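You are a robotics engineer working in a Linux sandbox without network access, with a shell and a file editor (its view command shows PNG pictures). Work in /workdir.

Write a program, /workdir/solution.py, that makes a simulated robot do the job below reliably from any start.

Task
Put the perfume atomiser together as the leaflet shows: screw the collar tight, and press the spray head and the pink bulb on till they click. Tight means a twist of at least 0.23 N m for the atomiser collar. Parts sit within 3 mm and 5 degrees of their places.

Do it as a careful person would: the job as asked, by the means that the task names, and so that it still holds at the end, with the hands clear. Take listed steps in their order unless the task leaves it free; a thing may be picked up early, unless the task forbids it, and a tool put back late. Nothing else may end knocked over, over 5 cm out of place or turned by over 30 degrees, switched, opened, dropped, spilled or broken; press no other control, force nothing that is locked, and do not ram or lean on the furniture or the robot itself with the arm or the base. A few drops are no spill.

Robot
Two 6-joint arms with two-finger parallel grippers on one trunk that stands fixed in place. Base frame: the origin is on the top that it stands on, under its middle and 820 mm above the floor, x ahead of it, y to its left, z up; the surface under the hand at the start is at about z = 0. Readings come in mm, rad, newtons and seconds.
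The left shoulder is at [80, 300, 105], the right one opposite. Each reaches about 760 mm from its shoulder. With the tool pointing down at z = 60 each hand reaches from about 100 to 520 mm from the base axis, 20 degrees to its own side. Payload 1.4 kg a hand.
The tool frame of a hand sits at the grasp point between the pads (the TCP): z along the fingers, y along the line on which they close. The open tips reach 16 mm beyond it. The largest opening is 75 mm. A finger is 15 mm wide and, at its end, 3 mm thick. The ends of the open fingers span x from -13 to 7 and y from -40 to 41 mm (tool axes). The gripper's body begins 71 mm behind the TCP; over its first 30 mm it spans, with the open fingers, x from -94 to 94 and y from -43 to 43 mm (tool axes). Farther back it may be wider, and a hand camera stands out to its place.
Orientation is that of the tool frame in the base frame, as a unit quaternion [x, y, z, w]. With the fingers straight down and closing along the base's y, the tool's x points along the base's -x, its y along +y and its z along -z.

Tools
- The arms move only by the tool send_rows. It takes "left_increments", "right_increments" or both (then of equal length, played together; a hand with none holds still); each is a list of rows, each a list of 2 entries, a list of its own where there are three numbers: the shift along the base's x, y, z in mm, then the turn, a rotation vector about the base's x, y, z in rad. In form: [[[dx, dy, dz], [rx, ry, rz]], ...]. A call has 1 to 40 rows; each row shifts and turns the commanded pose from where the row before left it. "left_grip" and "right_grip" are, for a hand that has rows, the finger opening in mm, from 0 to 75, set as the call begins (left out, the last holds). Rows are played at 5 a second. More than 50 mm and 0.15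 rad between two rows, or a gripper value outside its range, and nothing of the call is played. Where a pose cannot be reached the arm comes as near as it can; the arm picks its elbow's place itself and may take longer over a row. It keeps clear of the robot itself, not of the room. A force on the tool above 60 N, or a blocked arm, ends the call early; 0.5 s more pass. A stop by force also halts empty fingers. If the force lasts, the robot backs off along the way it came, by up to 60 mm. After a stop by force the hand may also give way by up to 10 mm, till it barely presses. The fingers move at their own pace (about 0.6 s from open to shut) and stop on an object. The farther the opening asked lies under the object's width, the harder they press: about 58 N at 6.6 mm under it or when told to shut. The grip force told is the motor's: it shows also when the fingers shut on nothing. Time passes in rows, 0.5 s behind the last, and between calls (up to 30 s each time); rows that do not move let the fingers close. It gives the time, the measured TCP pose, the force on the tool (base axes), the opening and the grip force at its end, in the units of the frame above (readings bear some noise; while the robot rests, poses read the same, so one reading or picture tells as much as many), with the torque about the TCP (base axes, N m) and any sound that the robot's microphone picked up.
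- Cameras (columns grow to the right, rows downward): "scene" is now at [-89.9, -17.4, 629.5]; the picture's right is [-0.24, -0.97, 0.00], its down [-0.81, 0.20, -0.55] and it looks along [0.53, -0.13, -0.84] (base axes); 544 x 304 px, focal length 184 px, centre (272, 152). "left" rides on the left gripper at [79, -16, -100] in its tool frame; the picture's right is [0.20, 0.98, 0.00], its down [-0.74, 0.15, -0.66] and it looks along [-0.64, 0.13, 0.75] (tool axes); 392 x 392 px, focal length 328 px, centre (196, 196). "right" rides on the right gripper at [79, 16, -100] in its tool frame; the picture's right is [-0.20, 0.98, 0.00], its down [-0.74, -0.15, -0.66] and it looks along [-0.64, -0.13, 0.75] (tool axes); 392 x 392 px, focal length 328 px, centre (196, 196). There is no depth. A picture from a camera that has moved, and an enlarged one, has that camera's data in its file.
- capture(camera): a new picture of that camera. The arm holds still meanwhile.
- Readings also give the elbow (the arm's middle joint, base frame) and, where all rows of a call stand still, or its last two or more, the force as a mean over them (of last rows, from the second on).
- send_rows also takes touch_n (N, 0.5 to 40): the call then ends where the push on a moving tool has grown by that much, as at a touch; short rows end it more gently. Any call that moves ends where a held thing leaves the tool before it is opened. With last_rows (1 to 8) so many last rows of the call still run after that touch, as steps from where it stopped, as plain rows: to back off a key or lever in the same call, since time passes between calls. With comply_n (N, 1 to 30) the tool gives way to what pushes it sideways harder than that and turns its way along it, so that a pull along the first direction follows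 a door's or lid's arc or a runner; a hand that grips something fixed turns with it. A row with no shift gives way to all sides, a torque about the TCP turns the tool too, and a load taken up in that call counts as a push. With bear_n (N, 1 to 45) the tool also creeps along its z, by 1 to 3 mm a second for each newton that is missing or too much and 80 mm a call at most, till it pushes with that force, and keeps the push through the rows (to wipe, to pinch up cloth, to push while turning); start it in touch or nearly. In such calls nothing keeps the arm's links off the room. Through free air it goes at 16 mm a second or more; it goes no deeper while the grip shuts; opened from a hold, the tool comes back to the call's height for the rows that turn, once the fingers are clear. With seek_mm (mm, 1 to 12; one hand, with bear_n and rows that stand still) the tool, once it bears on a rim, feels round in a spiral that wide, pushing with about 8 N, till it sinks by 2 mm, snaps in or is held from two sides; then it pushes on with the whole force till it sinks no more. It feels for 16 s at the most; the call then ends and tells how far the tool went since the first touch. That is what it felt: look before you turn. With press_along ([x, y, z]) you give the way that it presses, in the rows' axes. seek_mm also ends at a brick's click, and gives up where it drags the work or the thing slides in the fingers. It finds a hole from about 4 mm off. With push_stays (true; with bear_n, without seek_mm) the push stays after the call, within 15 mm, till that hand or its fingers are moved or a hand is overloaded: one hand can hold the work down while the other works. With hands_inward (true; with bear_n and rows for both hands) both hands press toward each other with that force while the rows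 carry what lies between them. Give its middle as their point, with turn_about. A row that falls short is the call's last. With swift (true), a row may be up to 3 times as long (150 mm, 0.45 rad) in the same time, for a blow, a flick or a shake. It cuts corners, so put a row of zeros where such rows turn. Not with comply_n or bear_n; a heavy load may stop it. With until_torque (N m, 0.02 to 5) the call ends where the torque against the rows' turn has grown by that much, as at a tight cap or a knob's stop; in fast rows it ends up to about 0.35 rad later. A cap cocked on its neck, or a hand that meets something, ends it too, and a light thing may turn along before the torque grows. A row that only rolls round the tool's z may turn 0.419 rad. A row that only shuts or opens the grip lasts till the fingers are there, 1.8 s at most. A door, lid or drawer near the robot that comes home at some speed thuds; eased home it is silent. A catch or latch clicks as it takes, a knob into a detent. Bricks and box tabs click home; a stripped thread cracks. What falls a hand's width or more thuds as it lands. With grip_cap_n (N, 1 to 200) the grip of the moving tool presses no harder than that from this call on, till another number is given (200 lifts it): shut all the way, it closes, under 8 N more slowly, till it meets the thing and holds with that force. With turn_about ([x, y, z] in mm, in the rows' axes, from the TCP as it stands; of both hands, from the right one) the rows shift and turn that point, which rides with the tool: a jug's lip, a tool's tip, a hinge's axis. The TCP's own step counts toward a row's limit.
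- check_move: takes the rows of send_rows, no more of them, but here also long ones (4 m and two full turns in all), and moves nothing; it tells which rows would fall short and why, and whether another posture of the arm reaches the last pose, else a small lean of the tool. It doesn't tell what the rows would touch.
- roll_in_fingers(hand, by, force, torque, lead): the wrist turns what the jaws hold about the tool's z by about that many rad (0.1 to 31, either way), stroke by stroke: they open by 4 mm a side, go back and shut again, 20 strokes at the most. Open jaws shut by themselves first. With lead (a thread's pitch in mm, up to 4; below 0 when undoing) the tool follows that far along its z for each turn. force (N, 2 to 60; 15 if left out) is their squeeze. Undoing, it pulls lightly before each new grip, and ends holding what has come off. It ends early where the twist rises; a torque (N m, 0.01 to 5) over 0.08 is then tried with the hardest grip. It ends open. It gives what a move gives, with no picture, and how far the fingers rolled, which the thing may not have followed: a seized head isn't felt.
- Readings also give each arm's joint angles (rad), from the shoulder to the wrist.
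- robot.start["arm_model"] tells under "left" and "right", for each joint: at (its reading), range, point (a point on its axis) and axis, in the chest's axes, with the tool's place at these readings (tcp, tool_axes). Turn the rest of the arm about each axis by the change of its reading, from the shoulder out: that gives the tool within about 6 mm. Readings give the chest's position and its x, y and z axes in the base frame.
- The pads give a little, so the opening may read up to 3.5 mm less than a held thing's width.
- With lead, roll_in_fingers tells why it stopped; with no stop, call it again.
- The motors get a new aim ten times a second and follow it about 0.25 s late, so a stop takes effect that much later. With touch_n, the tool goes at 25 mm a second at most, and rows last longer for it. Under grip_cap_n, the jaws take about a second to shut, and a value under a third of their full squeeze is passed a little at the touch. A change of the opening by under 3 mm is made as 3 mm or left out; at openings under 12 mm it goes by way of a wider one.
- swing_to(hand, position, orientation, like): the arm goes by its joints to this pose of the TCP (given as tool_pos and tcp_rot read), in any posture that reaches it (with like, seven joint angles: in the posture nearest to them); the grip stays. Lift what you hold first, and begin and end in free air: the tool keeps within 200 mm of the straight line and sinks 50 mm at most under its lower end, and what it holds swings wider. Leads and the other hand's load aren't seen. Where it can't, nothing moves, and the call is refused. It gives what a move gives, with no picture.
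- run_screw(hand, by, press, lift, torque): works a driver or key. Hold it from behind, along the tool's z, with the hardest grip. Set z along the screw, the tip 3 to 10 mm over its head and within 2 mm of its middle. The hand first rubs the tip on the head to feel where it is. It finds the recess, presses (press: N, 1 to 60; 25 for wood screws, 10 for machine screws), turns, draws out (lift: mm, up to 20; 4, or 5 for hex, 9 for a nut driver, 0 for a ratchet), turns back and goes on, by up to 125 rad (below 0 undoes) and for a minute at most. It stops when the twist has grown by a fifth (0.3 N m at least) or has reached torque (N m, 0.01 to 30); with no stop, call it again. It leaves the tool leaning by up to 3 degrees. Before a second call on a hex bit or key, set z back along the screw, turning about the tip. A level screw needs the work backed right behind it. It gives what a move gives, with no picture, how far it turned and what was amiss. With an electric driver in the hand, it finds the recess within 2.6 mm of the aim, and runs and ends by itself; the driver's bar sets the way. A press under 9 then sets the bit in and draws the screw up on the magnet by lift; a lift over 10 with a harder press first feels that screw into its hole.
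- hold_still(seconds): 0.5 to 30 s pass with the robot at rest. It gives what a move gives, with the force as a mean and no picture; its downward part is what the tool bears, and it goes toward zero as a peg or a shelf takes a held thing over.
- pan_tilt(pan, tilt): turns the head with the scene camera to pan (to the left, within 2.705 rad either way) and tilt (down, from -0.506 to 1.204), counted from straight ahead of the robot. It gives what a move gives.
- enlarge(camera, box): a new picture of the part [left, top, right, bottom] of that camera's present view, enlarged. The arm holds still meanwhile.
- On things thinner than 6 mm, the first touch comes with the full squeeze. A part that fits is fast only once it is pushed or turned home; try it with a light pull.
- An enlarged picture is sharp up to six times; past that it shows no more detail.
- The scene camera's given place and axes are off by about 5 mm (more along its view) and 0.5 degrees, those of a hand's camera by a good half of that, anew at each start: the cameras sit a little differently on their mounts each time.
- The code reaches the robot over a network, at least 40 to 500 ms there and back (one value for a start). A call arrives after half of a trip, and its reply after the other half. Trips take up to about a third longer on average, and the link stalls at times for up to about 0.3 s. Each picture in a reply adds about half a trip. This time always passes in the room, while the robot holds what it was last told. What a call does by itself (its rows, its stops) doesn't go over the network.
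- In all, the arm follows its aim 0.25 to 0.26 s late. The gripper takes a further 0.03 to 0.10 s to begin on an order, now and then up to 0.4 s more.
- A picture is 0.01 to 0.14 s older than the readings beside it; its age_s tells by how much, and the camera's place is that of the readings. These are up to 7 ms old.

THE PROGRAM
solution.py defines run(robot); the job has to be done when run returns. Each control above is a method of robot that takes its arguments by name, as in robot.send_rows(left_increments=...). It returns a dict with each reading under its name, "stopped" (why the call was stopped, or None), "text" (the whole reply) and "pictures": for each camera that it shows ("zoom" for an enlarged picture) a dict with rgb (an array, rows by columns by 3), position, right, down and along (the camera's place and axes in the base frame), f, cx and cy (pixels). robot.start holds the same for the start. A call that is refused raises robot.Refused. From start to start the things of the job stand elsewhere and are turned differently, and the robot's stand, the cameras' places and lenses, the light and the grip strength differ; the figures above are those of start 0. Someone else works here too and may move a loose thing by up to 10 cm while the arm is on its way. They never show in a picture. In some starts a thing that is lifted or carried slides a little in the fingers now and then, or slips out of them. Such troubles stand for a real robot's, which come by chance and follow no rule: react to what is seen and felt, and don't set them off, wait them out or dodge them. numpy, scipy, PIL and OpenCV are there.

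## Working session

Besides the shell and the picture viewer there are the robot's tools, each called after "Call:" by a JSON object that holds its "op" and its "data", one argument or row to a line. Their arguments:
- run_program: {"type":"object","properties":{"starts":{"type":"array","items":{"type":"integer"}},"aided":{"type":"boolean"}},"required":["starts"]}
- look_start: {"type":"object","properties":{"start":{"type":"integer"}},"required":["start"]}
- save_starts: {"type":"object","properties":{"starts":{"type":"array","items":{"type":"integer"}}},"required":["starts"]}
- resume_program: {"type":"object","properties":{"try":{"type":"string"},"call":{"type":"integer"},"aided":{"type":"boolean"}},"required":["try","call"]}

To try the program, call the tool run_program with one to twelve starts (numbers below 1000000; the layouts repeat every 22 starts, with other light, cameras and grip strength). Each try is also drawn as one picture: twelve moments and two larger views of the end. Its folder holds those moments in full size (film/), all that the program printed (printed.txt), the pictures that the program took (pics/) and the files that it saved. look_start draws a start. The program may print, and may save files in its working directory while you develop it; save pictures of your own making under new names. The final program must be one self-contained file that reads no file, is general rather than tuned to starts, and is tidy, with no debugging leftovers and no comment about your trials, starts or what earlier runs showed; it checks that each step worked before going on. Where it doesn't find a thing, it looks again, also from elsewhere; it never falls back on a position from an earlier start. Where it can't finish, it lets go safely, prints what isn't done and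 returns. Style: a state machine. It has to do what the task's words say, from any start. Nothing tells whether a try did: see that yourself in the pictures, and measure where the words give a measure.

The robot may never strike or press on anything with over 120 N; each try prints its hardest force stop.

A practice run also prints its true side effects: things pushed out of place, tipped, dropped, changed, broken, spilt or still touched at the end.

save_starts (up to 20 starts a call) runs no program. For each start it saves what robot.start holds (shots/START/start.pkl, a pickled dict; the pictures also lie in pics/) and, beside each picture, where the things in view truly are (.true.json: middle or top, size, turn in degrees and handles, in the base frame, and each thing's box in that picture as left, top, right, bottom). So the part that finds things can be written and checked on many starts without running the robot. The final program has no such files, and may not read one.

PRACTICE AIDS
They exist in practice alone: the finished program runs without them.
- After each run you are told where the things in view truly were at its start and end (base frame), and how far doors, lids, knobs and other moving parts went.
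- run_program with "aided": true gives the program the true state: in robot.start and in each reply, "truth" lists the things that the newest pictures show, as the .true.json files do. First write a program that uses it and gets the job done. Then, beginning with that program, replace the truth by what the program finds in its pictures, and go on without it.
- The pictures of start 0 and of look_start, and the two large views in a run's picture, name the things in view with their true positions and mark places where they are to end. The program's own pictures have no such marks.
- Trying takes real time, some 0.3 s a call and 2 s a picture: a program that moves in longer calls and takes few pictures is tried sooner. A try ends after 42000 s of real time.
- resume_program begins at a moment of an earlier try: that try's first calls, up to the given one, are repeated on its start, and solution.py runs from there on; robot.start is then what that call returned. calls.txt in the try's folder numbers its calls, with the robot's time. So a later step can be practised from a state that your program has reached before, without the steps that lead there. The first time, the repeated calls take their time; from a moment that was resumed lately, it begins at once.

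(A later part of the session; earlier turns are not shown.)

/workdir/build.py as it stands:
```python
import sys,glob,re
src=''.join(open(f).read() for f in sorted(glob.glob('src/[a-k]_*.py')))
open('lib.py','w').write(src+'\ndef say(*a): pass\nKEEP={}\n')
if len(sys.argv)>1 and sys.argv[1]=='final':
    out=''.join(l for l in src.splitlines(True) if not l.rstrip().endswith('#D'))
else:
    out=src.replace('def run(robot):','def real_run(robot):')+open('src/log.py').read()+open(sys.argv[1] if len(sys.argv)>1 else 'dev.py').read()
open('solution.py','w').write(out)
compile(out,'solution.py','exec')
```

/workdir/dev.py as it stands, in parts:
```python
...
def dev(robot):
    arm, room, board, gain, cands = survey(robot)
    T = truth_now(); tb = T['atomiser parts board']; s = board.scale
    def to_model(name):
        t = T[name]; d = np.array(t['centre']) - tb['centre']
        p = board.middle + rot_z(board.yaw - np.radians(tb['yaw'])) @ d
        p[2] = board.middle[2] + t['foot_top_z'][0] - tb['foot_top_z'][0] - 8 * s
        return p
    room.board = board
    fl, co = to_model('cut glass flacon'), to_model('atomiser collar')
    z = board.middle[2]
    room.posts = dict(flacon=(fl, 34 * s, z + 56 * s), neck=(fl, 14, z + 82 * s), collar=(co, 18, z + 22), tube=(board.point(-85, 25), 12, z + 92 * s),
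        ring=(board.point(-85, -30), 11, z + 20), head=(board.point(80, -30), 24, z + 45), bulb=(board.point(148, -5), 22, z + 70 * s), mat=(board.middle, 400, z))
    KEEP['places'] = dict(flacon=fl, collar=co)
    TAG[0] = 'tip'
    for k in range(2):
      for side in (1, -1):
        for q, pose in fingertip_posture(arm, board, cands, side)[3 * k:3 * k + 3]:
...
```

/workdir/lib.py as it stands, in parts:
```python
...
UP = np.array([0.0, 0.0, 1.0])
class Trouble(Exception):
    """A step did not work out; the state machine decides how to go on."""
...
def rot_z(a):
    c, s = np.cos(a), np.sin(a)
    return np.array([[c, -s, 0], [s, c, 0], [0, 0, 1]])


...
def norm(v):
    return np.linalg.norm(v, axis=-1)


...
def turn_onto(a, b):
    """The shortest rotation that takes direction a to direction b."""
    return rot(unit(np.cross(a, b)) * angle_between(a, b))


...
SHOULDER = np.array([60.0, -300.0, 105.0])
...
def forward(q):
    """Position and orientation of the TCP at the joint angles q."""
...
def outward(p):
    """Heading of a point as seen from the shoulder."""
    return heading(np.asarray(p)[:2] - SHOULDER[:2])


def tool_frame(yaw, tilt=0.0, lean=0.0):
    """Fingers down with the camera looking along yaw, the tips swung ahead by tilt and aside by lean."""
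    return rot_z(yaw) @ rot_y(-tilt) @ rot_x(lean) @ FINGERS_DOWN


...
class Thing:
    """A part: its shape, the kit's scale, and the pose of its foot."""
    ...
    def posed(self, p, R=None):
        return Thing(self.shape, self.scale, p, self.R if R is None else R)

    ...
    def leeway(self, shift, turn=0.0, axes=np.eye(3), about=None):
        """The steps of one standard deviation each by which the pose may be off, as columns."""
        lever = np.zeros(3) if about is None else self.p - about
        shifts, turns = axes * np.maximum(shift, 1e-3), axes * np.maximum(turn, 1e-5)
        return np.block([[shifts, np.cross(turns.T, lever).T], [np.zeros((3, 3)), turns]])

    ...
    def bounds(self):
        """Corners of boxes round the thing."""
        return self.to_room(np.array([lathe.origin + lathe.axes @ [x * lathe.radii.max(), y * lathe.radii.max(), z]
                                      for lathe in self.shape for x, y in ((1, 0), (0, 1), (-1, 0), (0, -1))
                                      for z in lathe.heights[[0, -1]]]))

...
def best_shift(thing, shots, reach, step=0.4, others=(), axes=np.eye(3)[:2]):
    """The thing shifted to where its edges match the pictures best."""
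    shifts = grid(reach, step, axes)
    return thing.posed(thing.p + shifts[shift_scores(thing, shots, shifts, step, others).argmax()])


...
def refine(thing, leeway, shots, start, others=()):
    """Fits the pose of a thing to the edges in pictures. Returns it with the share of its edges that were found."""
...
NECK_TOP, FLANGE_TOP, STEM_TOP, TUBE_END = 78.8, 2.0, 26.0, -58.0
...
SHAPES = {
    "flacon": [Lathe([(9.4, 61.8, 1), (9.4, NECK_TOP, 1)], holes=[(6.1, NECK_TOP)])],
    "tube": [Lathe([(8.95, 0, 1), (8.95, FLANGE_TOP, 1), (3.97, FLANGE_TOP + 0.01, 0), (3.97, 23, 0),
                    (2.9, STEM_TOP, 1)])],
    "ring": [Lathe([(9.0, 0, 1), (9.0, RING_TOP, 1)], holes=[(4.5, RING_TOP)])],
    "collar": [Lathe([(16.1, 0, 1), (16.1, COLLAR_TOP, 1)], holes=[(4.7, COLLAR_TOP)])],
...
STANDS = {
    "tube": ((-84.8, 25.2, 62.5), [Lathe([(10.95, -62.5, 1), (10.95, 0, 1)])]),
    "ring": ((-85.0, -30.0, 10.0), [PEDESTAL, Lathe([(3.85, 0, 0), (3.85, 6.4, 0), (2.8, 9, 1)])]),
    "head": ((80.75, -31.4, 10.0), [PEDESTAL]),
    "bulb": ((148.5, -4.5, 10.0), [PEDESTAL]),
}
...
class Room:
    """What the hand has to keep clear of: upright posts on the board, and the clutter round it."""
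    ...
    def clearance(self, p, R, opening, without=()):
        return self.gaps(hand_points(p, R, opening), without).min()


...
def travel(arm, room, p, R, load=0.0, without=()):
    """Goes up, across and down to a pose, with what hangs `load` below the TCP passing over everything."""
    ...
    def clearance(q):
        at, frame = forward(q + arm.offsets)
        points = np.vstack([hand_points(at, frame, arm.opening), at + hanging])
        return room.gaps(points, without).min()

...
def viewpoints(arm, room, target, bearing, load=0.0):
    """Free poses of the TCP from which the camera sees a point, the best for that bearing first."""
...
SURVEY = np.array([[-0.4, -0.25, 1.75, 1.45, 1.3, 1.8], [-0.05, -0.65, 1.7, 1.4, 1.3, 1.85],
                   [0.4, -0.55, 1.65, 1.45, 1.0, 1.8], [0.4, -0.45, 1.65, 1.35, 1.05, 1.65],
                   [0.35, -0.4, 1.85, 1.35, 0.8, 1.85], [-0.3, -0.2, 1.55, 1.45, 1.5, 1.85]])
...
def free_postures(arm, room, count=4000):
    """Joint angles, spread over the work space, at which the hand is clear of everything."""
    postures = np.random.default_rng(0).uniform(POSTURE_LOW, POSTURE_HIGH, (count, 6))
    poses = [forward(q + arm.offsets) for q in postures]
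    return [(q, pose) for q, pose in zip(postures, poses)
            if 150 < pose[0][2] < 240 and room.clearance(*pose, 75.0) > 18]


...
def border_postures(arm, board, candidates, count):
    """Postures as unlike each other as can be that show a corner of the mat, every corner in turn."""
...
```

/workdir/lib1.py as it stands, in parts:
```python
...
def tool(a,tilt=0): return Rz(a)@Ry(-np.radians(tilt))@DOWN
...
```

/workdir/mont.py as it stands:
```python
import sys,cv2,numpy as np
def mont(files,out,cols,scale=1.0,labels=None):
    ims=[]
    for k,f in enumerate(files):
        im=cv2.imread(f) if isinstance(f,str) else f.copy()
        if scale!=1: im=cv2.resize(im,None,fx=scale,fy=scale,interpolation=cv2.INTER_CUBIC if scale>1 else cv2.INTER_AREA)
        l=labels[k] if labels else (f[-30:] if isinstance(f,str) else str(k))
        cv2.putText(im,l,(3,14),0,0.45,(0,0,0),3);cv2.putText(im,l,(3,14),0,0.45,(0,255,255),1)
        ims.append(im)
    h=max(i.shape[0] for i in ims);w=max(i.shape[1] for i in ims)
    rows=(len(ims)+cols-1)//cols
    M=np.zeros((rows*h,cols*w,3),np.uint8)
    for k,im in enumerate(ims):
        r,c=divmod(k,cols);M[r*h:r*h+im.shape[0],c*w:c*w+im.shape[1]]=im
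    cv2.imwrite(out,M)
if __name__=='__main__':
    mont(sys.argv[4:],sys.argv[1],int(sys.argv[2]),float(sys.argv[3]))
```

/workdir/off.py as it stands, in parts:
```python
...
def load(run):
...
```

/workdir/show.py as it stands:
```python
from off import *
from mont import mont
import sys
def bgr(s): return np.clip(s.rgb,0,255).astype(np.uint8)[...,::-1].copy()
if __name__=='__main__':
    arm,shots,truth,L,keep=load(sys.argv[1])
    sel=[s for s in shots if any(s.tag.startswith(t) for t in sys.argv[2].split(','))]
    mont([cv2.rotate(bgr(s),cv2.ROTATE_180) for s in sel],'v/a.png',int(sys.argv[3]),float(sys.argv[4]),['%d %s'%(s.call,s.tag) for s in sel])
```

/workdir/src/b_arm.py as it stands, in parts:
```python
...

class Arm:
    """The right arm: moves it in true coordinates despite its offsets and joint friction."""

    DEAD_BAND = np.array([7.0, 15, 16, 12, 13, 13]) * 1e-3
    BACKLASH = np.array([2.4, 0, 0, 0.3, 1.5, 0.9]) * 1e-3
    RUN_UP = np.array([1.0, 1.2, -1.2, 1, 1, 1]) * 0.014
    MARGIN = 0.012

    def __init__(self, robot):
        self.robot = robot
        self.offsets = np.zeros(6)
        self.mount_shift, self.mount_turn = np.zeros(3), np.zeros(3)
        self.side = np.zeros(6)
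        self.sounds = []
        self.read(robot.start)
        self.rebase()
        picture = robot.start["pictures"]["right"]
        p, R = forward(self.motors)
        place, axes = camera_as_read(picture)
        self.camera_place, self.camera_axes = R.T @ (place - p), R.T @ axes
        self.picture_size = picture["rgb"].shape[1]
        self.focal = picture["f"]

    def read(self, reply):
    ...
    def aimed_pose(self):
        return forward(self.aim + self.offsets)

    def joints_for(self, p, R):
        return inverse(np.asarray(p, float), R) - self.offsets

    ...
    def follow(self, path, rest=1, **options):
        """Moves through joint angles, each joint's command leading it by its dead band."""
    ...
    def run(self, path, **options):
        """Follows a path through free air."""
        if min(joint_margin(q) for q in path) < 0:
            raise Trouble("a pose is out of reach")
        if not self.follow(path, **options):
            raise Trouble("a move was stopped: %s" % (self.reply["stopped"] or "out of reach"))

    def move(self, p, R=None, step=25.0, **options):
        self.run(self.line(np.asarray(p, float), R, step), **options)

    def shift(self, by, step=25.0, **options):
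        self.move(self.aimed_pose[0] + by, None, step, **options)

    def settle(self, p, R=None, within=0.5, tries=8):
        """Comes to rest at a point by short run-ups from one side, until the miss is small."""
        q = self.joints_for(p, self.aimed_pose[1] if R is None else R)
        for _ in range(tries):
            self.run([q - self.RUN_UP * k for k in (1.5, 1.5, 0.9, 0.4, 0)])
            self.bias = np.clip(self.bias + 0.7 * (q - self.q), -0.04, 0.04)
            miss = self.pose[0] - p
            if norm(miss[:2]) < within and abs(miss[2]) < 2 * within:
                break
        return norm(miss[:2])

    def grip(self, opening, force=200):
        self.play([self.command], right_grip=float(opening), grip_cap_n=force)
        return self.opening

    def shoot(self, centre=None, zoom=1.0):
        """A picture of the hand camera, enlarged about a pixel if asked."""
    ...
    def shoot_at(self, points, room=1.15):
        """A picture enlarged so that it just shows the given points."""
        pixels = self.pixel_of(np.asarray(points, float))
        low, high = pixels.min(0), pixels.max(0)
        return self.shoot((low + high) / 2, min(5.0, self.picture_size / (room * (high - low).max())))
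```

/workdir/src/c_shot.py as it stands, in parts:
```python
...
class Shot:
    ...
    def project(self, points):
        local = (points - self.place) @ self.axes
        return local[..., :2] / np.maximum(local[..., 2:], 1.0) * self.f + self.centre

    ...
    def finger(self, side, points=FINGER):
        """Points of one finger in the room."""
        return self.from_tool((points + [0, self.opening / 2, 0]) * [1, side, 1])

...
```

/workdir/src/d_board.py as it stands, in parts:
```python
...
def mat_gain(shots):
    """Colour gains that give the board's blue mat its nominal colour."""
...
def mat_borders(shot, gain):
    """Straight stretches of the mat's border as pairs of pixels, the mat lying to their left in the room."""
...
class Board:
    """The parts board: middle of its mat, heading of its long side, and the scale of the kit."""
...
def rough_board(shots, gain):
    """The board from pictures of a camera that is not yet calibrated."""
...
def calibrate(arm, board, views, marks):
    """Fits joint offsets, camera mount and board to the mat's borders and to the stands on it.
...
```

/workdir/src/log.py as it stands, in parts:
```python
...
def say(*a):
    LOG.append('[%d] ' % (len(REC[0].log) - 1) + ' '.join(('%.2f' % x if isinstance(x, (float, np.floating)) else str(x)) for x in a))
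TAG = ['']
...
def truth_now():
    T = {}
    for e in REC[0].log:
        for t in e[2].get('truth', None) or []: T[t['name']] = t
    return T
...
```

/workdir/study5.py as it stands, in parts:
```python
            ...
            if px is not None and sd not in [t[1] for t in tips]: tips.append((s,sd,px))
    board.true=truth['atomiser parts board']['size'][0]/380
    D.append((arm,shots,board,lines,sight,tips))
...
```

```bash
cd /workdir && python3 - <<'E'
s=open('src/b_arm.py').read()
s=s.replace("RUN_UP = np.array([1.0, 1.2, -1.2, 1, 1, 1]) * 0.014","RUN_UP = np.array([1.0, 0.6, 1.0, -1, 1, 1]) * 0.02")
a=s.index('    def settle');b=s.index('    def grip')
s=s[:a]+'''    def settle(self, p, R, above=0.0, within=0.5, tries=10):
        """Comes to rest, by short run-ups from above, where lowering the shoulder alone leads to a pose."""
        goal = self.joints_for(p, R)
        hover = goal - LIFT * above / norm(p[:2] - SHOULDER[:2])
        for attempt in range(tries):
            self.run([hover - self.RUN_UP * k for k in (1, 1, 0.6, 0.27, 0)])
            self.bias = np.clip(self.bias + (hover - self.q) / (1 + 0.6 * min(attempt, 3)), -0.04, 0.04)
            height = self.pose[0][2] - forward(hover + self.offsets)[0][2]
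            miss = norm((forward(self.q + goal - hover + self.offsets)[0] - p)[:2])
            say('   settle', miss, height, (self.q - hover) * 1e3)  #D
            if miss < within * (1 + 0.1 * attempt) and abs(height) < 1 + 0.2 * attempt:
                break
        return miss

    def dip(self, depth, step=2.0, **options):
        """Lowers the hand by the shoulder alone, which keeps it from straying sideways."""
        angle = depth / norm(self.pose[0][:2] - SHOULDER[:2])
        count = int(np.ceil(abs(depth) / step))
        return self.follow([self.aim + LIFT * angle * (i + 1) / count for i in range(count)], **options)

'''+s[b:]
s=s.replace("class Arm:","LIFT = np.eye(6)[1]\n\n\nclass Arm:")
open('src/b_arm.py','w').write(s)
E
cat > src/j_job.py <<'E'


# --------------------------------------------------------------------- job

POSTS = {"tube": (12, 89), "ring": (10, 19), "head": (10, 42), "bulb": (20, 65)}
MIDDLES = {"flacon": 72.0, "tube": 8.0, "ring": 3.0, "collar": 12.0, "head": 16.0, "bulb": 28.0}


class Job:

    def __init__(self, robot):
        self.robot = robot
        self.arm, self.room = Arm(robot), Room()
        self.board, self.gain = None, None
        self.things = {}
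        self.held = None

    # ------------------------------------------------------------ looking

    def on_stand(self, name):
        place, stand = STANDS[name]
        return Thing(SHAPES[name] + stand, self.board.scale, self.board.point(*place), rot_z(self.board.yaw))

    def go_and_look(self, thing, height, bearing):
        """A close picture of a thing from about the given bearing."""
        for pose in viewpoints(self.arm, self.room, thing.point(height), bearing):
            travel(self.arm, self.room, *pose)
            return self.arm.shoot_at(thing.bounds()[thing.bounds()[:, 2] > thing.point(height)[2] - 30], 1.3)
        raise Trouble("no place to look from")

    def survey(self):
        arm, room, shots = self.arm, self.room, []
        for q in SURVEY:
            travel(arm, room, *forward(q))
            shots.append(arm.shoot())
            if len(shots) >= 3:
                try:
                    self.gain = mat_gain(shots)
                    self.board = rough_board(shots, self.gain)
                    break
                except Trouble:
                    continue
        for q in border_postures(arm, self.board, free_postures(arm, room), 7):
            travel(arm, room, *forward(q))
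            shots.append(arm.shoot())
        self.views = [(shot, mat_borders(shot, self.gain)) for shot in shots]
        self.board, misfit = calibrate(arm, self.board, self.views, [])
        say('cal1', self.board.middle, np.degrees(self.board.yaw), '%.3f' % self.board.scale, misfit, arm.offsets * 1e3, arm.mount_shift)  #D

    def fine_tune(self):
        marks = []
        for name, turns in (("head", (-0.9, 0.9)), ("ring", (1.0, -1.0)), ("tube", (-0.9, 0.9))):
            thing = self.on_stand(name)
            for turn in turns:
                shot = self.go_and_look(thing, MIDDLES[name], outward(thing.p) + turn)
                fitted, share = refine(thing, thing.leeway(5.0), [shot], best_shift(thing, [shot], 6))
                say('mark', name, share, fitted.p - thing.p)  #D
                if share > 0.55:
                    point = fitted.point(MIDDLES[name])
                    marks.append((shot, np.add(STANDS[name][0], UP * MIDDLES[name]), shot.project(point),
                                  norm(point - shot.place) / thing.scale))
        self.board, misfit = calibrate(self.arm, self.board, self.views, marks)
        say('cal2', self.board.middle, np.degrees(self.board.yaw), '%.3f' % self.board.scale, misfit, self.arm.offsets * 1e3, self.arm.mount_shift)  #D
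E
cat > devlib.py <<'E'
def to_model(job, name, T=None):
    T = T or truth_now(); tb = T['atomiser parts board']; board = job.board
    t = T[name]; d = np.array(t['centre']) - tb['centre']
    p = board.middle + rot_z(board.yaw - np.radians(tb['yaw'])) @ d
    p[2] = board.middle[2] + t['foot_top_z'][0] - tb['foot_top_z'][0] - 8 * board.scale
    return p
def posts(job):
    b = job.board; s = b.scale; z = b.middle[2]; job.room.board = b
    P = job.room.posts = {n: (b.point(*STANDS[n][0]), r * s, z + h * s) for n, (r, h) in POSTS.items()}
    fl, co = job.things['flacon'].p, job.things['collar'].p
    P.update(flacon=(fl, 33 * s, z + 60 * s), neck=(fl, 12, z + 80 * s), collar=(co, 17 * s, z + 20 * s), mat=(b.middle, 400, z), nozzle=(b.point(80.7, -46), 9, z + 30 * s))
def setup(robot):
    job = Job(robot); TAG[0] = 'survey'; job.survey()
    for n, tn in (('flacon', 'cut glass flacon'), ('collar', 'atomiser collar')):
        job.things[n] = Thing(SHAPES[n], job.board.scale, to_model(job, tn))
    posts(job); TAG[0] = 'mark'; job.fine_tune()
    for n, tn in (('flacon', 'cut glass flacon'), ('collar', 'atomiser collar')):
        t = Thing(SHAPES[n], job.board.scale, to_model(job, tn)); t.p[2] = job.board.middle[2]; TAG[0] = n
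        S = [job.go_and_look(t, MIDDLES[n], outward(t.p) + b) for b in (0.8, -0.8)]
        f, share = refine(t, t.leeway([3, 3, 1], 0.002), S, best_shift(t, S, 4)); job.things[n] = f
        say(n, f.p, f.p - t.p, share)
    posts(job)
    return job
def rep(job, what):
    a = job.arm; r = a.reply
    extra = {k: v for k, v in r.items() if not k.startswith(('left', 'right', 'chest', 'head')) and k not in ('text', 'pictures', 'truth', 't') and v}
    say(what, 'tcp', a.pose[0], 'off', a.pose[0] - a.aimed_pose[0], 'F', a.force, 'T', a.torque, 'open', a.opening, r['right_grip_force'], extra)
def tell(*names):
    T = {t['name']: t for t in REC[0].log[-1][2].get('truth') or []}
    for n in names:
        for k, t in T.items():
            if n in k: say('   truth', k, t['centre'], t['yaw'], t['tilt'], t['foot_top_z'])
def in_tool(arm, t):
    p, R = arm.pose
    return t.posed((t.p - p) @ R, R.T @ t.R)
def in_room(arm, t):
    p, R = arm.pose
    return t.posed(p + R @ t.p, R @ t.R)
def pick(job, name, thing, height, tilt, yaw, width, force):
    arm, room = job.arm, job.room
    R = tool_frame(yaw, tilt); top = thing.bounds()[:, 2].max()
    arm.grip(width + 22)
    p = thing.point(height)
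    travel(arm, room, np.r_[p[:2], top + 22], R, without=(name,))
    TAG[0] = 'pre ' + name; S = [arm.shoot_at(thing.bounds()[thing.bounds()[:, 2] > top - 60], 1.3)]
    f, share = refine(thing, thing.leeway([1, 1, .4], 0.002), S, best_shift(thing, S, 3)); say('pre', name, f.p - thing.p, share)
    p = f.point(height)
    arm.move(p + 6 * UP, R, step=10); arm.settle(p, R, within=0.7); rep(job, 'at grasp')
    held = in_tool(arm, f.posed(f.p)); held.shape = SHAPES[name]
    arm.grip(0, force); rep(job, 'gripped')
    return held
def look_held(job, name, held):
    arm = job.arm; t = in_room(arm, held); p, R = arm.pose
    TAG[0] = 'held ' + name; S = [arm.shoot_at(t.bounds(), 1.3)]
    f, share = refine(t, t.leeway([1.5, .7, 1.5], [.01, .05, .05 * (name == 'head')], R, p), S, best_shift(t, S, 4, axes=R.T[:2]))
    h = in_tool(arm, f); say('held', name, h.p, 'was', held.p, 'axis', h.axis * 100, held.axis * 100, share)
    return h
def tool_for(held, p, axis, yaw_R):
    R = turn_onto(yaw_R @ held.axis, axis) @ yaw_R
    return p - R @ held.p, R
E
cat > dev1.py <<'E'
def dev(robot):
    job = setup(robot); arm, room = job.arm, job.room; s = job.board.scale; fl = job.things['flacon']
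    t = job.on_stand('tube')
    held = pick(job, 'tube', t, 21, 0.3, outward(t.p), 8, 20)
    arm.shift(UP * 68, step=6); rep(job, 'lifted')
    held = look_held(job, 'tube', held); tell('tube')
    TAG[0] = 'tube whole'; h = in_room(arm, held); arm.shoot_at([h.point(30), h.point(-65)], 1.1)
    room.posts['tube'] = (t.p, 12, t.p[2])
    R = tool_frame(outward(fl.p), .3)
    p, R = tool_for(held, fl.point(NECK_TOP + 58), UP, R)
    travel(arm, room, p + 10 * UP, R, load=82)
    arm.settle(p, R, above=6); rep(job, 'hover')
    held = look_held(job, 'tube', held)
    TAG[0] = 'hover'; arm.shoot_at(fl.bounds(), 2)
    arm.move(p - 25 * UP, R, step=4); rep(job, 'half in'); arm.shoot_at(fl.bounds(), 2.5)
    p, R = tool_for(held, fl.point(NECK_TOP + 2), UP, R)
    arm.move(p, R, step=4); rep(job, 'in'); arm.shoot_at(fl.bounds(), 2.5); tell('tube', 'flacon')
    arm.grip(30); rep(job, 'released')
    arm.shift(UP * 28, step=7)
    tube = Thing(SHAPES['tube'], s, fl.point(NECK_TOP))
    TAG[0] = 'placed'; S = [arm.shoot_at(tube.bounds(), 1.6)]; tell('tube', 'flacon')
    f, share = refine(tube, tube.leeway(1, .03), S, best_shift(tube, S, 3)); say('tube', f.p - tube.p, f.axis, share); tube = f
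    room.posts['neck'] = (fl.p, 12, tube.point(STEM_TOP)[2])
    t = job.on_stand('ring')
    held = pick(job, 'ring', t, 14, 0.0, outward(t.p) - 0.6, 18, 5)
    arm.shift(UP * 20, step=5); rep(job, 'lifted')
    held = look_held(job, 'ring', held); tell('ring')
    R = tool_frame(outward(fl.p), 0)
    p, R = tool_for(held, tube.point(STEM_TOP), tube.axis, R)
    travel(arm, room, p + 12 * UP, R, load=18)
    held = look_held(job, 'ring', held)
    TAG[0] = 'target'; S = [arm.shoot_at(tube.bounds(), 1.6)]
    f, share = refine(tube, tube.leeway(.7, .005), S, best_shift(tube, S, 2), [in_room(arm, held)]); say('tube', f.p - tube.p, share); tube = f
    p, R = tool_for(held, tube.point(STEM_TOP - 1), tube.axis, R)
    arm.settle(p, R, above=4); rep(job, 'hover'); TAG[0] = 'hover'; arm.shoot_at(tube.bounds(), 1.8)
    arm.dip(11); rep(job, 'dipped'); arm.shoot_at(tube.bounds(), 1.8)
    p, R = tool_for(held, tube.point(8), tube.axis, R)
    arm.move(p, R, step=3); rep(job, 'down'); arm.shoot_at(tube.bounds(), 1.8)
    arm.grip(36); arm.shift(UP * 25, step=7); TAG[0] = 'placed'; arm.shoot_at(tube.bounds(), 1.8); tell('tube', 'flacon', 'ring')
    t = job.things['collar']
    held = pick(job, 'collar', t, 20, 0.0, outward(t.p), 32, 30)
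    arm.shift(UP * 25, step=8); rep(job, 'lifted')
    held = look_held(job, 'collar', held); tell('collar')
    R = tool_frame(outward(fl.p) + 1.2, 0)
    p, R = tool_for(held, tube.point(STEM_TOP + 4), UP, R)
    travel(arm, room, p, R, load=22)
    held = look_held(job, 'collar', held)
    TAG[0] = 'target'; S = [arm.shoot_at(np.vstack([tube.bounds(), fl.bounds()]), 1.3)]
    p, R = tool_for(held, tube.point(STEM_TOP - 17), UP, R)
    arm.move(p + 8 * UP, R, step=4)
    arm.settle(p, R, above=4); rep(job, 'hover'); TAG[0] = 'hover'; arm.shoot_at(tube.bounds(), 2.2)
    arm.dip(11); rep(job, 'dipped'); arm.shoot_at(tube.bounds(), 2.2)
    p, R = tool_for(held, fl.point(NECK_TOP + 1), UP, R)
    arm.move(p, R, step=3); rep(job, 'down'); arm.shoot_at(tube.bounds(), 2.2); tell('tube', 'flacon', 'ring', 'collar')
    say('STATE', repr(dict(offsets=arm.offsets.tolist(), fl=fl.p.tolist(), held=held.p.tolist())))
E
sed -i "s#open('src/log.py').read()+#open('src/log.py').read()+open('devlib.py').read()+#" build.py; python3 build.py dev1.py
```

```text
(no output)
```

Call:
{"op": "run_program", "data": {
  "starts": [1],
  "aided": true
}}

```text
start 1: the program ran to its end; ended at 215 s after 115 calls; force stops 0; side effects: none; picture: runs/013_start1/film.png
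truly, at the start (base frame, mm): cut glass flacon middle [269.0, -51.0, 39.0], turned -136.0 degrees; atomiser collar middle [374.0, -251.0, 10.0], turned -177.0 degrees; atomiser bulb middle [300.0, -358.0, 38.0], turned -90.0 degrees; hair dryer switch middle [365.0, 291.0, 40.0], turned to -0.0 degrees (shut 0.0, open 50.0); hot roller middle [372.0, 348.0, 22.0], turned 90.0 degrees; hair dryer middle [348.0, 258.0, 28.0], turned -90.0 degrees; roller heater lid middle [537.0, 244.0, 94.0], turned to -0.0 degrees (shut 0.0, open 95.0); nail lamp button middle [561.0, -246.0, 101.0], slid to -0.0 (shut 0.0, open 3.0); roller heater switch middle [468.0, 169.0, 21.0], turned to -0.0 degrees (shut 0.0, open 50.0); atomiser parts board middle [306.0, -210.0, 27.0], turned -90.0 degrees; roller heater middle [538.0, 244.0, 27.0], turned -90.0 degrees; cleaner start button middle [445.0, 439.0, 17.0], slid to -0.0 (shut 0.0, open 3.0); nail lamp middle [541.0, -191.0, 45.0], turned -90.0 degrees; curling wand cord middle [557.0, -417.0, 41.0]; toothbrush charger middle [567.0, -371.0, 9.0], turned -90.0 degrees; hair dryer cord middle [584.0, 391.0, 48.0]
truly, at the end (base frame, mm): cut glass flacon middle [272.0, -113.0, 39.0], turned -167.0 degrees; atomiser collar middle [399.0, -311.0, 10.0], turned -177.0 degrees; spray head middle [294.0, -351.0, 26.0], turned -90.0 degrees; atomiser bulb middle [328.0, -419.0, 38.0], turned -89.0 degrees; atomiser parts board middle [332.0, -271.0, 27.0], turned -89.0 degrees; hair dryer switch middle [365.0, 291.0, 40.0], turned to -0.0 degrees (shut 0.0, open 50.0); hot roller middle [372.0, 348.0, 22.0], turned 90.0 degrees; hair dryer middle [348.0, 258.0, 28.0], turned -90.0 degrees; roller heater lid middle [537.0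, 244.0, 94.0], turned to -0.0 degrees (shut 0.0, open 95.0); roller heater switch middle [468.0, 169.0, 21.0], turned to -0.0 degrees (shut 0.0, open 50.0); roller heater middle [538.0, 244.0, 27.0], turned -90.0 degrees; cleaner start button middle [445.0, 439.0, 17.0], slid to -0.0 (shut 0.0, open 3.0); nail lamp middle [541.0, -191.0, 45.0], turned -90.0 degrees; hair dryer cord middle [584.0, 391.0, 48.0]; ultrasonic cleaner lid middle [517.0, 489.0, 92.0], turned to -0.0 degrees (shut 0.0, open 100.0); toothbrush charger middle [567.0, -371.0, 9.0], turned -90.0 degrees
truly, parts that move: hair dryer switch turns from 0 (shut) to 50 (open) degrees: -0 at the start, -0 to -0 on the way, -0 at the end; roller heater lid turns from 0 (shut) to 95 (open) degrees: -0 at the start, -0 to -0 on the way, -0 at the end; nail lamp button slides from 0 (shut) to 3 (open) mm: -0 at the start, -0 to -0 on the way, -0 at the end; roller heater switch turns from 0 (shut) to 50 (open) degrees: -0 at the start, -0 to -0 on the way, -0 at the end; cleaner start button slides from 0 (shut) to 3 (open) mm: -0 at the start, -0 to -0 on the way, -0 at the end; ultrasonic cleaner lid turns from 0 (shut) to 100 (open) degrees: -0 at the start, -0 to -0 on the way, -0 at the end; curling wand switch turns from 0 (shut) to 50 (open) degrees: -0 at the start, -0 to -0 on the way, -0 at the end; wax heat dial turns from 0 (shut) to 140 (open) degrees: 0 at the start, 0 to 0 on the way, 0 at the end
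Traceback (most recent call last):
  File "solution.py", line 992, in run
    try: dev(rec)
         ~~~^^^^^
  File "solution.py", line 1102, in dev
    travel(arm, room, p, R, load=22)
    ~~~~~~^^^^^^^^^^^^^^^^^^^^^^^^^^
  File "solution.py", line 816, in travel
    raise Trouble("a pose is out of reach")
<run_path>.Trouble: a pose is out of reach
```

```bash
cd /workdir && grep -v settle runs/013_start1/say.txt | cut -c1-230 | head -70; python3 - <<'E'
from off import *
arm,shots,truth,L,keep=load('013_start1')
last=None
for s in shots:
    t=s.truth.get('atomiser parts board')
    if t and (t['centre'],t['yaw'])!=last: last=(t['centre'],t['yaw']); print(s.call,s.tag,last)
E
python3 show.py 013_start1 pre,held,tube,hover,placed,target 6 0.7
```

```text
[20] cal1 [ 325.36 -203.3    -1.5 ] -89.55 1.005 0.31 [ -0.01   6.13 -16.09 -68.99 -48.31 -49.06] [-0.7  -0.8   1.89]
[22] mark head 0.88 [-0.51 -1.64  2.2 ]
[24] mark head 0.93 [ 1.54 -0.06  1.42]
[26] mark ring 0.99 [1.24 1.71 1.81]
[28] mark ring 0.99 [ 1.15 -0.75  1.61]
[30] mark tube 0.90 [ 0.13 -1.6   0.88]
[32] mark tube 0.92 [ 0.49 -0.06  0.69]
[32] cal2 [ 323.61 -204.62   -3.03] -89.68 1.000 0.50 [  0.     4.58  -0.55 -78.53 -46.52 -46.09] [ 0.04 -1.67  1.84]
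[36] flacon [283.26 -42.66  -2.91] [-2.47  3.17  0.12] 0.17
[40] collar [ 392.02 -245.92   -3.83] [ 0.18 -0.67 -0.8 ] 0.80
[43] pre tube [-2.31  1.08 -0.27] 0.95
[47] at grasp tcp [ 346.15 -119.38   81.06] off [ 0.13 -0.74  0.89] F [ 1.6 -0.6  1.4] T [0.   0.04 0.07] open 30.80 0.10 {}
[48] gripped tcp [ 345.85 -119.26   79.36] off [-0.17 -0.63 -0.82] F [-1.1 -1.1  2.8] T [0.02 0.01 0.01] open 6.80 16.40 {}
[49] lifted tcp [ 346.67 -119.39  146.78] off [ 0.65 -0.75 -1.39] F [-3.2 -2.7 -2.8] T [ 0.06 -0.04  0.02] open 6.80 16.20 {}
[50] held tube [ 5.69 -0.24 19.51] was [ 6.26  0.77 20.96] axis [-29.19   0.13 -95.65] [-29.84  -0.34 -95.44] 0.86
[50]    truth dip tube [330.0, -125.0, 114.0] -84.00 1 [72.0, 156.0]
[57] hover tcp [281.77 -43.57 160.03] off [-0.58 -0.16  0.22] F [ 0.6 -0.4  2. ] T [0.   0.09 0.05] open 6.80 15.90 {}
[58] held tube [ 5.5  -0.02 19.55] was [ 5.69 -0.24 19.51] axis [-29.07   0.19 -95.68] [-29.19   0.13 -95.65] 0.87
[60] half in tcp [282.15 -43.05 134.49] off [-0.81 -0.34  5.32] F [2.  0.9 9.3] T [-0.03  0.1   0.03] open 6.80 16.00 {}
[62] in tcp [286.55 -40.15  99.92] off [3.71 2.7  1.75] F [ 0.9 -0.5  2.1] T [0.   0.01 0.04] open 7.20 16.00 {}
[63]    truth dip tube [257.0, -61.0, 79.0] -54.00 45 [41.0, 117.0]
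[63]    truth cut glass flacon [247.0, -52.0, 39.0] -167.00 0 [0.0, 79.0]
[64] released tcp [286.66 -40.15  99.92] off [3.82 2.7  1.75] F [ 0.5 -0.4  2.4] T [-0.01 -0.03  0.01] open 30.00 0.20 {}
[66]    truth dip tube [274.0, -111.0, 7.0] -38.00 83 [-9.0, 23.0]
[66]    truth cut glass flacon [247.0, -52.0, 39.0] -167.00 0 [0.0, 79.0]
[66] tube [-1.56 -0.42 -1.12] [-0.01 -0.01  1.  ] 0.08
[69] pre ring [-1.15  1.28  0.22] 0.88
[78] at grasp tcp [ 291.89 -119.42   20.52] off [-0.11 -0.88 -0.67] F [0.2 0.  2.1] T [0.   0.09 0.  ] open 40.30 0.10 {}
[79] gripped tcp [ 290.53 -116.59   18.22] off [-1.47  1.95 -2.97] F [-0.7 -0.9  2.4] T [ 0.13 -0.03  0.01] open 20.50 8.20 {}
[80] lifted tcp [ 291.16 -118.74   41.55] off [-0.84 -0.2   0.36] F [ 0.7 -1.3 -1.4] T [ 0.04 -0.01  0.03] open 0.00 44.90 {}
[81] held ring [ 1.38 -2.56 12.84] was [-0.1   0.95 13.32] axis [ -1.79   0.27 -99.98] [  -0.39   -0.58 -100.  ] 0.23
[81]    truth sealing ring [276.0, -124.0, 12.0] -111.00 0 [10.0, 14.0]
[83] held ring [ 3.45 -4.76 11.38] was [ 1.38 -2.56 12.84] axis [ -6.44   0.69 -99.79] [ -1.79   0.27 -99.98] 0.11
[84] tube [ 0.31 -0.86 -0.12] 0.07
[90] hover tcp [279.79 -39.55 113.39] off [-0.15 -0.37 -1.63] F [0.9 0.4 1.4] T [-0.02  0.05  0.02] open 0.00 44.90 {}
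[92] dipped tcp [280.03 -39.42 101.05] off [-0.01 -0.36 -3.6 ] F [-0.3 -3.2 -0.4] T [ 0.02  0.04 -0.04] open 0.00 45.40 {}
[94] down tcp [281.09 -37.33  91.48] off [ 0.97  1.64 -2.78] F [3.5 2.8 0.6] T [-0.01  0.08  0.04] open 0.00 44.60 {}
[98]    truth dip tube [281.0, -115.0, 7.0] 92.00 83 [-9.0, 23.0]
[98]    truth cut glass flacon [246.0, -53.0, 39.0] -165.00 0 [0.0, 79.0]
[101] pre collar [-0.01  0.   -0.  ] 0.00
[112] at grasp tcp [ 377.71 -216.05   62.84] off [-14.3   29.86  46.67] F [ 2.6 -2.  40.9] T [ 1.56 -0.03  0.03] open 54.30 2.40 {}
[113] gripped tcp [ 376.45 -199.2    68.25] off [-15.57  46.7   52.09] F [ 0.6  3.6 40.9] T [ 0.55 -0.06 -0.09] open 0.00 13.30 {}
[114] lifted tcp [ 385.54 -248.26   19.31] off [ -6.47  -2.35 -21.85] F [-0.9  0.4 -1.7] T [ 0.03 -0.01  0.  ] open 0.00 13.30 {}
[115] held collar [ -7.23 -44.22  59.72] was [ -8.64 -44.39  59.12] axis [ -3.1   19.77 -97.98] [ -1.23  19.91 -97.99] 0.00
[115]    truth atomiser collar [399.0, -311.0, 10.0] -177.00 0 [0.0, 19.0]
[115] Traceback (most recent call last):
  File "solution.py", line 992, in run
    try: dev(rec)
         ~~~^^^^^
  File "solution.py", line 1102, in dev
    travel(arm, room, p, R, load=22)
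    ~~~~~~^^^^^^^^^^^^^^^^^^^^^^^^^^
  File "solution.py", line 816, in travel
    raise Trouble("a pose is out of reach")
<run_path>.Trouble: a pose is out of reach

2 survey ([306.0, -210.0, 27.0], -90.0)
43 pre tube ([305.0, -208.0, 27.0], -90.0)
50 held tube ([305.0, -209.0, 27.0], -90.0)
81 held ring ([310.0, -208.0, 27.0], -88.0)
101 pre collar ([331.0, -270.0, 27.0], -90.0)
115 held collar ([332.0, -271.0, 27.0], -89.0)
```

View /workdir/v/a.png

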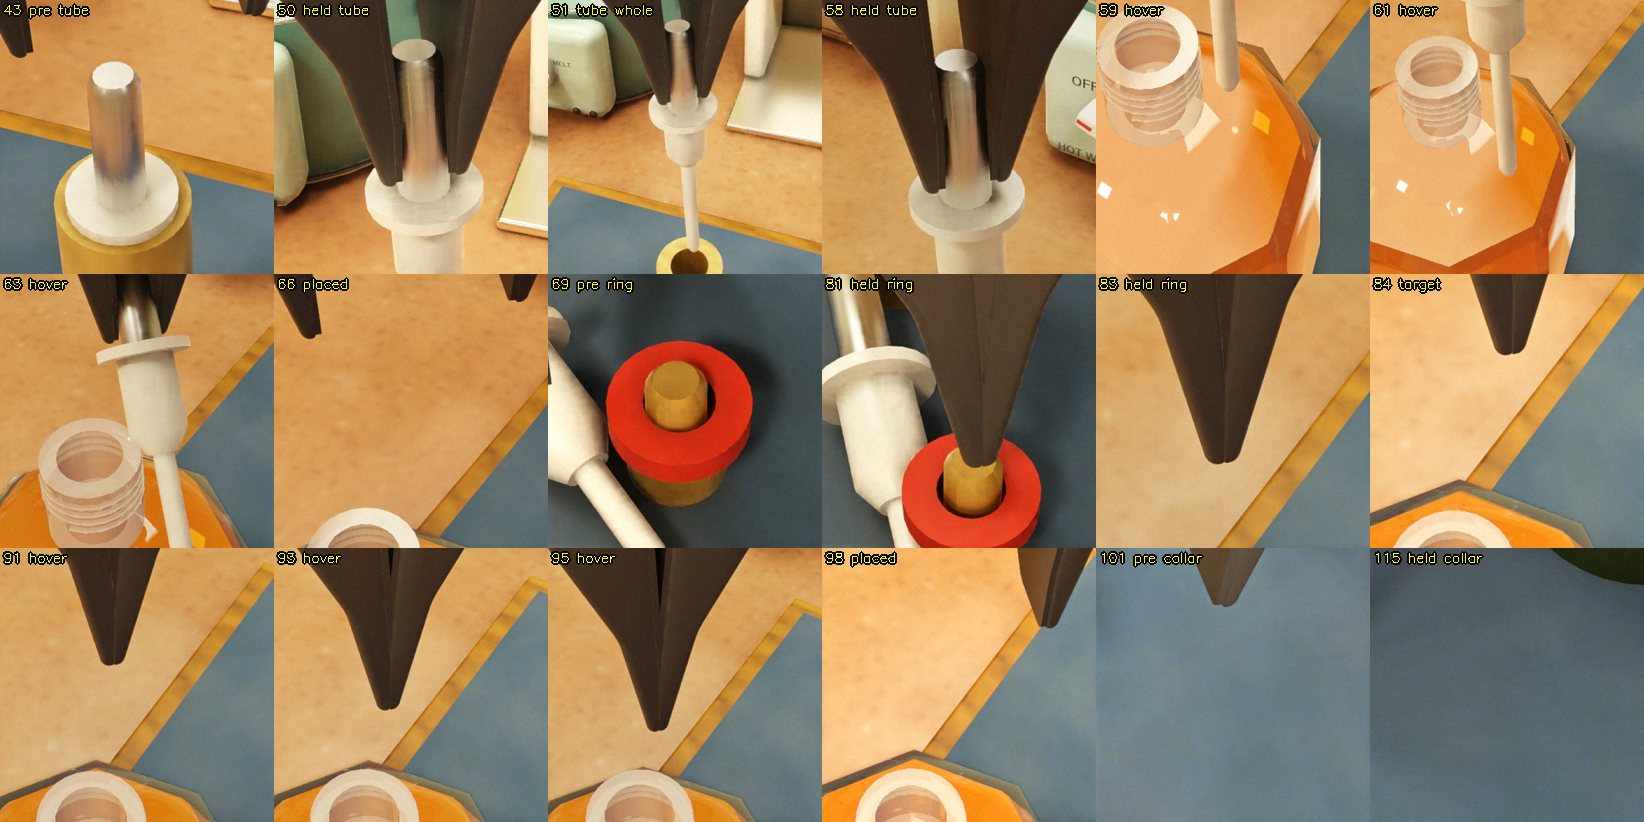

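```bash
cd /workdir && python3 - <<'E'
from off import *
arm,shots,truth,L,keep=load('013_start1')
last=None
for s in shots:
    t=s.truth.get('cut glass flacon')
    if t and (t['centre'],t['yaw'])!=last: last=(t['centre'],t['yaw']); print(s.call,s.tag,last)
def show(i):
    n,k,r=L[i]
    if n!='send_rows': print(i,n);return
    j=i-1
    while 'right_tool_pos' not in L[j][2]: j-=1
    p=np.array(L[j][2]['right_tool_pos']);P=p+np.cumsum([a for a,b in k['right_increments']],0)
    print(i,'from',p,'via',np.round(P[::3]).astype(int).tolist(),'F',r['right_ft_force'],r['stopped'])
for i in list(range(25,37))+list(range(97,102)): show(i)
print(L[100][2]['text'])
E
ls runs/013_start1/film; grep -nE "^(3[0-6]|9[6-9]|10[0-2]) " runs/013_start1/calls.txt | tr '\n' ';'
```

```text
2 survey ([269.0, -51.0, 39.0], -136.0)
34 flacon ([254.0, -25.0, 39.0], -156.0)
36 flacon ([270.0, -28.0, 39.0], -163.0)
43 pre tube ([269.0, -27.0, 39.0], -163.0)
63 hover ([247.0, -52.0, 39.0], -167.0)
81 held ring ([246.0, -53.0, 39.0], -165.0)
101 pre collar ([272.0, -113.0, 39.0], -167.0)
25 from [ 279.7 -286.7   38.6] via [[284, -275, 43], [288, -238, 41], [286, -199, 40], [277, -160, 42]] F [3.4, 2.2, 1.2] None
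26 enlarge
27 from [ 270.7 -146.9   38.5] via [[274, -144, 61], [273, -147, 53], [274, -148, 54], [277, -148, 56], [281, -147, 57], [286, -145, 58], [293, -142, 59], [303, -140, 59], [306, -141, 39]] F [0.1, 0.8, 1.6] None
28 enlarge
29 from [ 307.9 -142.7   32.3] via [[313, -140, 64], [319, -136, 87], [331, -130, 67]] F [0.3, 1.4, 1.5] None
30 enlarge
31 from [ 332.5 -128.7   69.4] via [[336, -127, 98], [327, -127, 99], [323, -131, 100], [314, -140, 94], [314, -143, 94], [316, -145, 95], [320, -145, 95], [325, -143, 94], [333, -138, 72]] F [1.0, -0.1, 1.3] None
32 enlarge
33 from [ 331.5 -140.9   71.8] via [[328, -120, 84], [304, -66, 96], [281, -33, 104]] F [-3.3, -4.6, -1.2] None
34 enlarge
35 from [277.8 -34.7  99.1] via [[282, -41, 99], [278, -57, 103], [284, -59, 101], [287, -63, 101], [292, -67, 100], [299, -69, 99], [305, -70, 99]] F [3.6, 3.7, 2.2] None
36 enlarge
97 from [272.9 -55.   95.9] via [[274, -53, 110], [273, -54, 129]] F [-1.0, -1.1, -3.2] None
98 enlarge
99 from [271.8 -56.6 122.5] via [[272, -57, 122]] F [1.0, 1.1, -1.6] None
100 from [271.8 -56.9 122.7] via [[290, -75, 98], [330, -123, 76], [358, -181, 54], [372, -241, 32]] F [2.9, 4.9, 21.6] None
101 enlarge
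t: 189.3
left_tool_pos: [398.0, 293.7, 121.4]
left_tcp_rot: [-0.001, 1.0, -0.006, -0.005]
left_ft_force: [-0.4, -0.6, 0.0]
left_wrist_torque: [0.01, -0.01, 0.01]
left_opening: 74.9
left_grip_force: 0.0
left_joint angles: [0.01, 0.44, 0.0, 1.302, 1.408, 1.557, 0.012]
left_elbow: [192.9, 299.0, 344.0]
right_tool_pos: [363.0, -224.7, 73.6]
right_tcp_rot: [-0.055, 0.996, 0.048, -0.041]
right_ft_force: [2.9, 4.9, 21.6]
right_wrist_torque: [0.63, 0.02, -0.05]
right_opening: 54.7
right_grip_force: 3.4
right_joint angles: [0.178, 0.4, 0.0, 1.566, 1.244, 1.464, 0.065]
right_elbow: [181.0, -278.0, 348.1]
right joints allow a turn about the tool's z of: [2.094, -2.094]
chest position: [-0.2, -0.1, 105.0]
chest axes: [[1.0, 0.0, 0.0003], [0.0, 1.0, -0.0001], [-0.0003, 0.0001, 1.0]]
00_0s.png
01_12s.png
02_35s.png
03_56s.png
04_75s.png
05_97s.png
06_110s.png
07_129s.png
08_144s.png
09_166s.png
10_195s.png
11_215s.png
30:30 68.5 s enlarge;31:31 74.6 s send_rows;32:32 74.8 s enlarge;33:33 77.7 s send_rows;34:34 77.9 s enlarge;35:35 82.5 s send_rows;36:36 82.6 s enlarge;96:96 183.1 s send_rows;97:97 184.8 s send_rows;98:98 185.0 s enlarge;99:99 186.2 s send_rows;100:100 189.3 s send_rows;101:101 189.4 s enlarge;102:102 190.8 s send_rows;
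```

View /workdir/runs/013_start1/film.png

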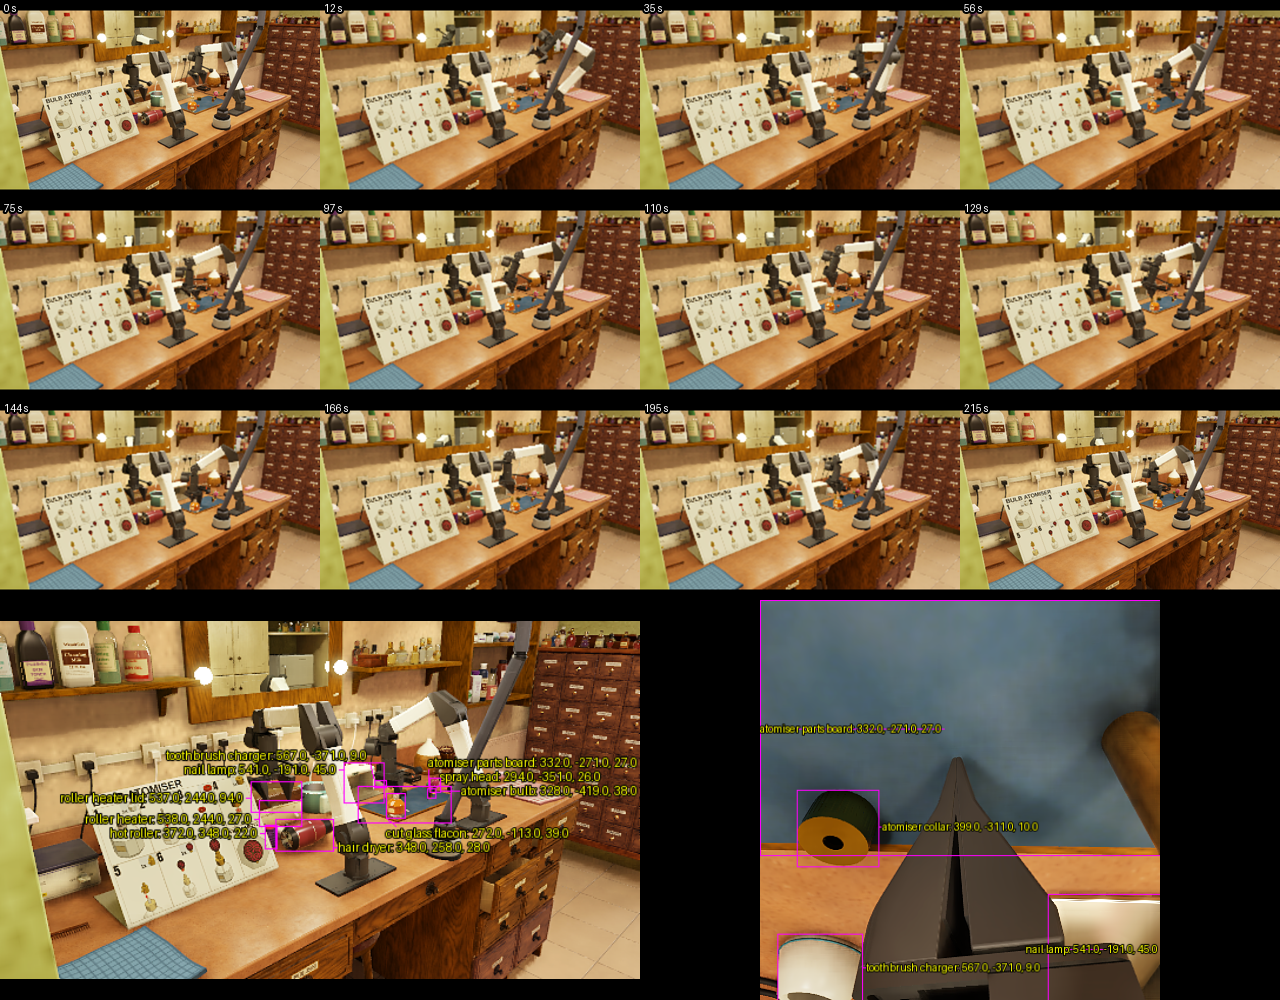

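```bash
cd /workdir && python3 - <<'E'
from off import *
arm,shots,truth,L,keep=load('013_start1')
S={s.call:s for s in shots}
for c in(32,34,36):
    s=S[c];print(c,s.tcp,'tool z',s.tool[:,2],'x',s.tool[:,0],'tips',s.finger(1,np.array([0,0,16.])),s.finger(-1,np.array([0,0,16.])))
b=Board([323.61,-204.62,-3.03],np.radians(-89.68),1.);room=Room();room.board=b
fl=np.array([285.7,-45.8,-3]);room.posts=dict(flacon=(fl,33,57),neck=(fl,12,77))
for a,c in((32,34),(34,36)):
    print([round(room.clearance(*forward(S[a].q+(S[c].q-S[a].q)*t+arm.offsets),75),1) for t in np.linspace(0,1,21)])
E
python3 show.py 013_start1 flacon 2 1
```

```text
32 [ 345.9  -123.06   68.71] tool z [-0.01  0.   -1.  ] x [-0.11 -0.99  0.  ] tips [ 308.53 -118.92   53.05] [ 382.97 -127.17   52.38]
34 [284.95 -15.2   92.64] tool z [-0.01  0.   -1.  ] x [ 0.07 -1.   -0.  ] tips [247.46 -17.94  76.96] [322.16 -12.38  76.33]
36 [314.63 -49.35  88.26] tool z [-0.02  0.01 -1.  ] x [-1.   -0.05  0.02] tips [312.54 -11.82  72.6 ] [316.14 -86.63  71.93]
[np.float64(23.7), np.float64(19.4), np.float64(18.8), np.float64(13.2), np.float64(11.0), np.float64(6.1), np.float64(3.3), np.float64(2.7), np.float64(4.1), np.float64(1.4), np.float64(0.2), np.float64(-3.3), np.float64(-3.1), np.float64(0.0), np.float64(3.4), np.float64(6.8), np.float64(10.5), np.float64(15.1), np.float64(16.7), np.float64(18.0), np.float64(19.3)]
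[np.float64(19.3), np.float64(19.0), np.float64(18.8), np.float64(18.5), np.float64(18.3), np.float64(18.0), np.float64(17.8), np.float64(17.5), np.float64(17.3), np.float64(17.1), np.float64(16.8), np.float64(16.6), np.float64(16.4), np.float64(16.2), np.float64(16.0), np.float64(15.8), np.float64(15.7), np.float64(15.5), np.float64(15.4), np.float64(15.3), np.float64(15.5)]
```

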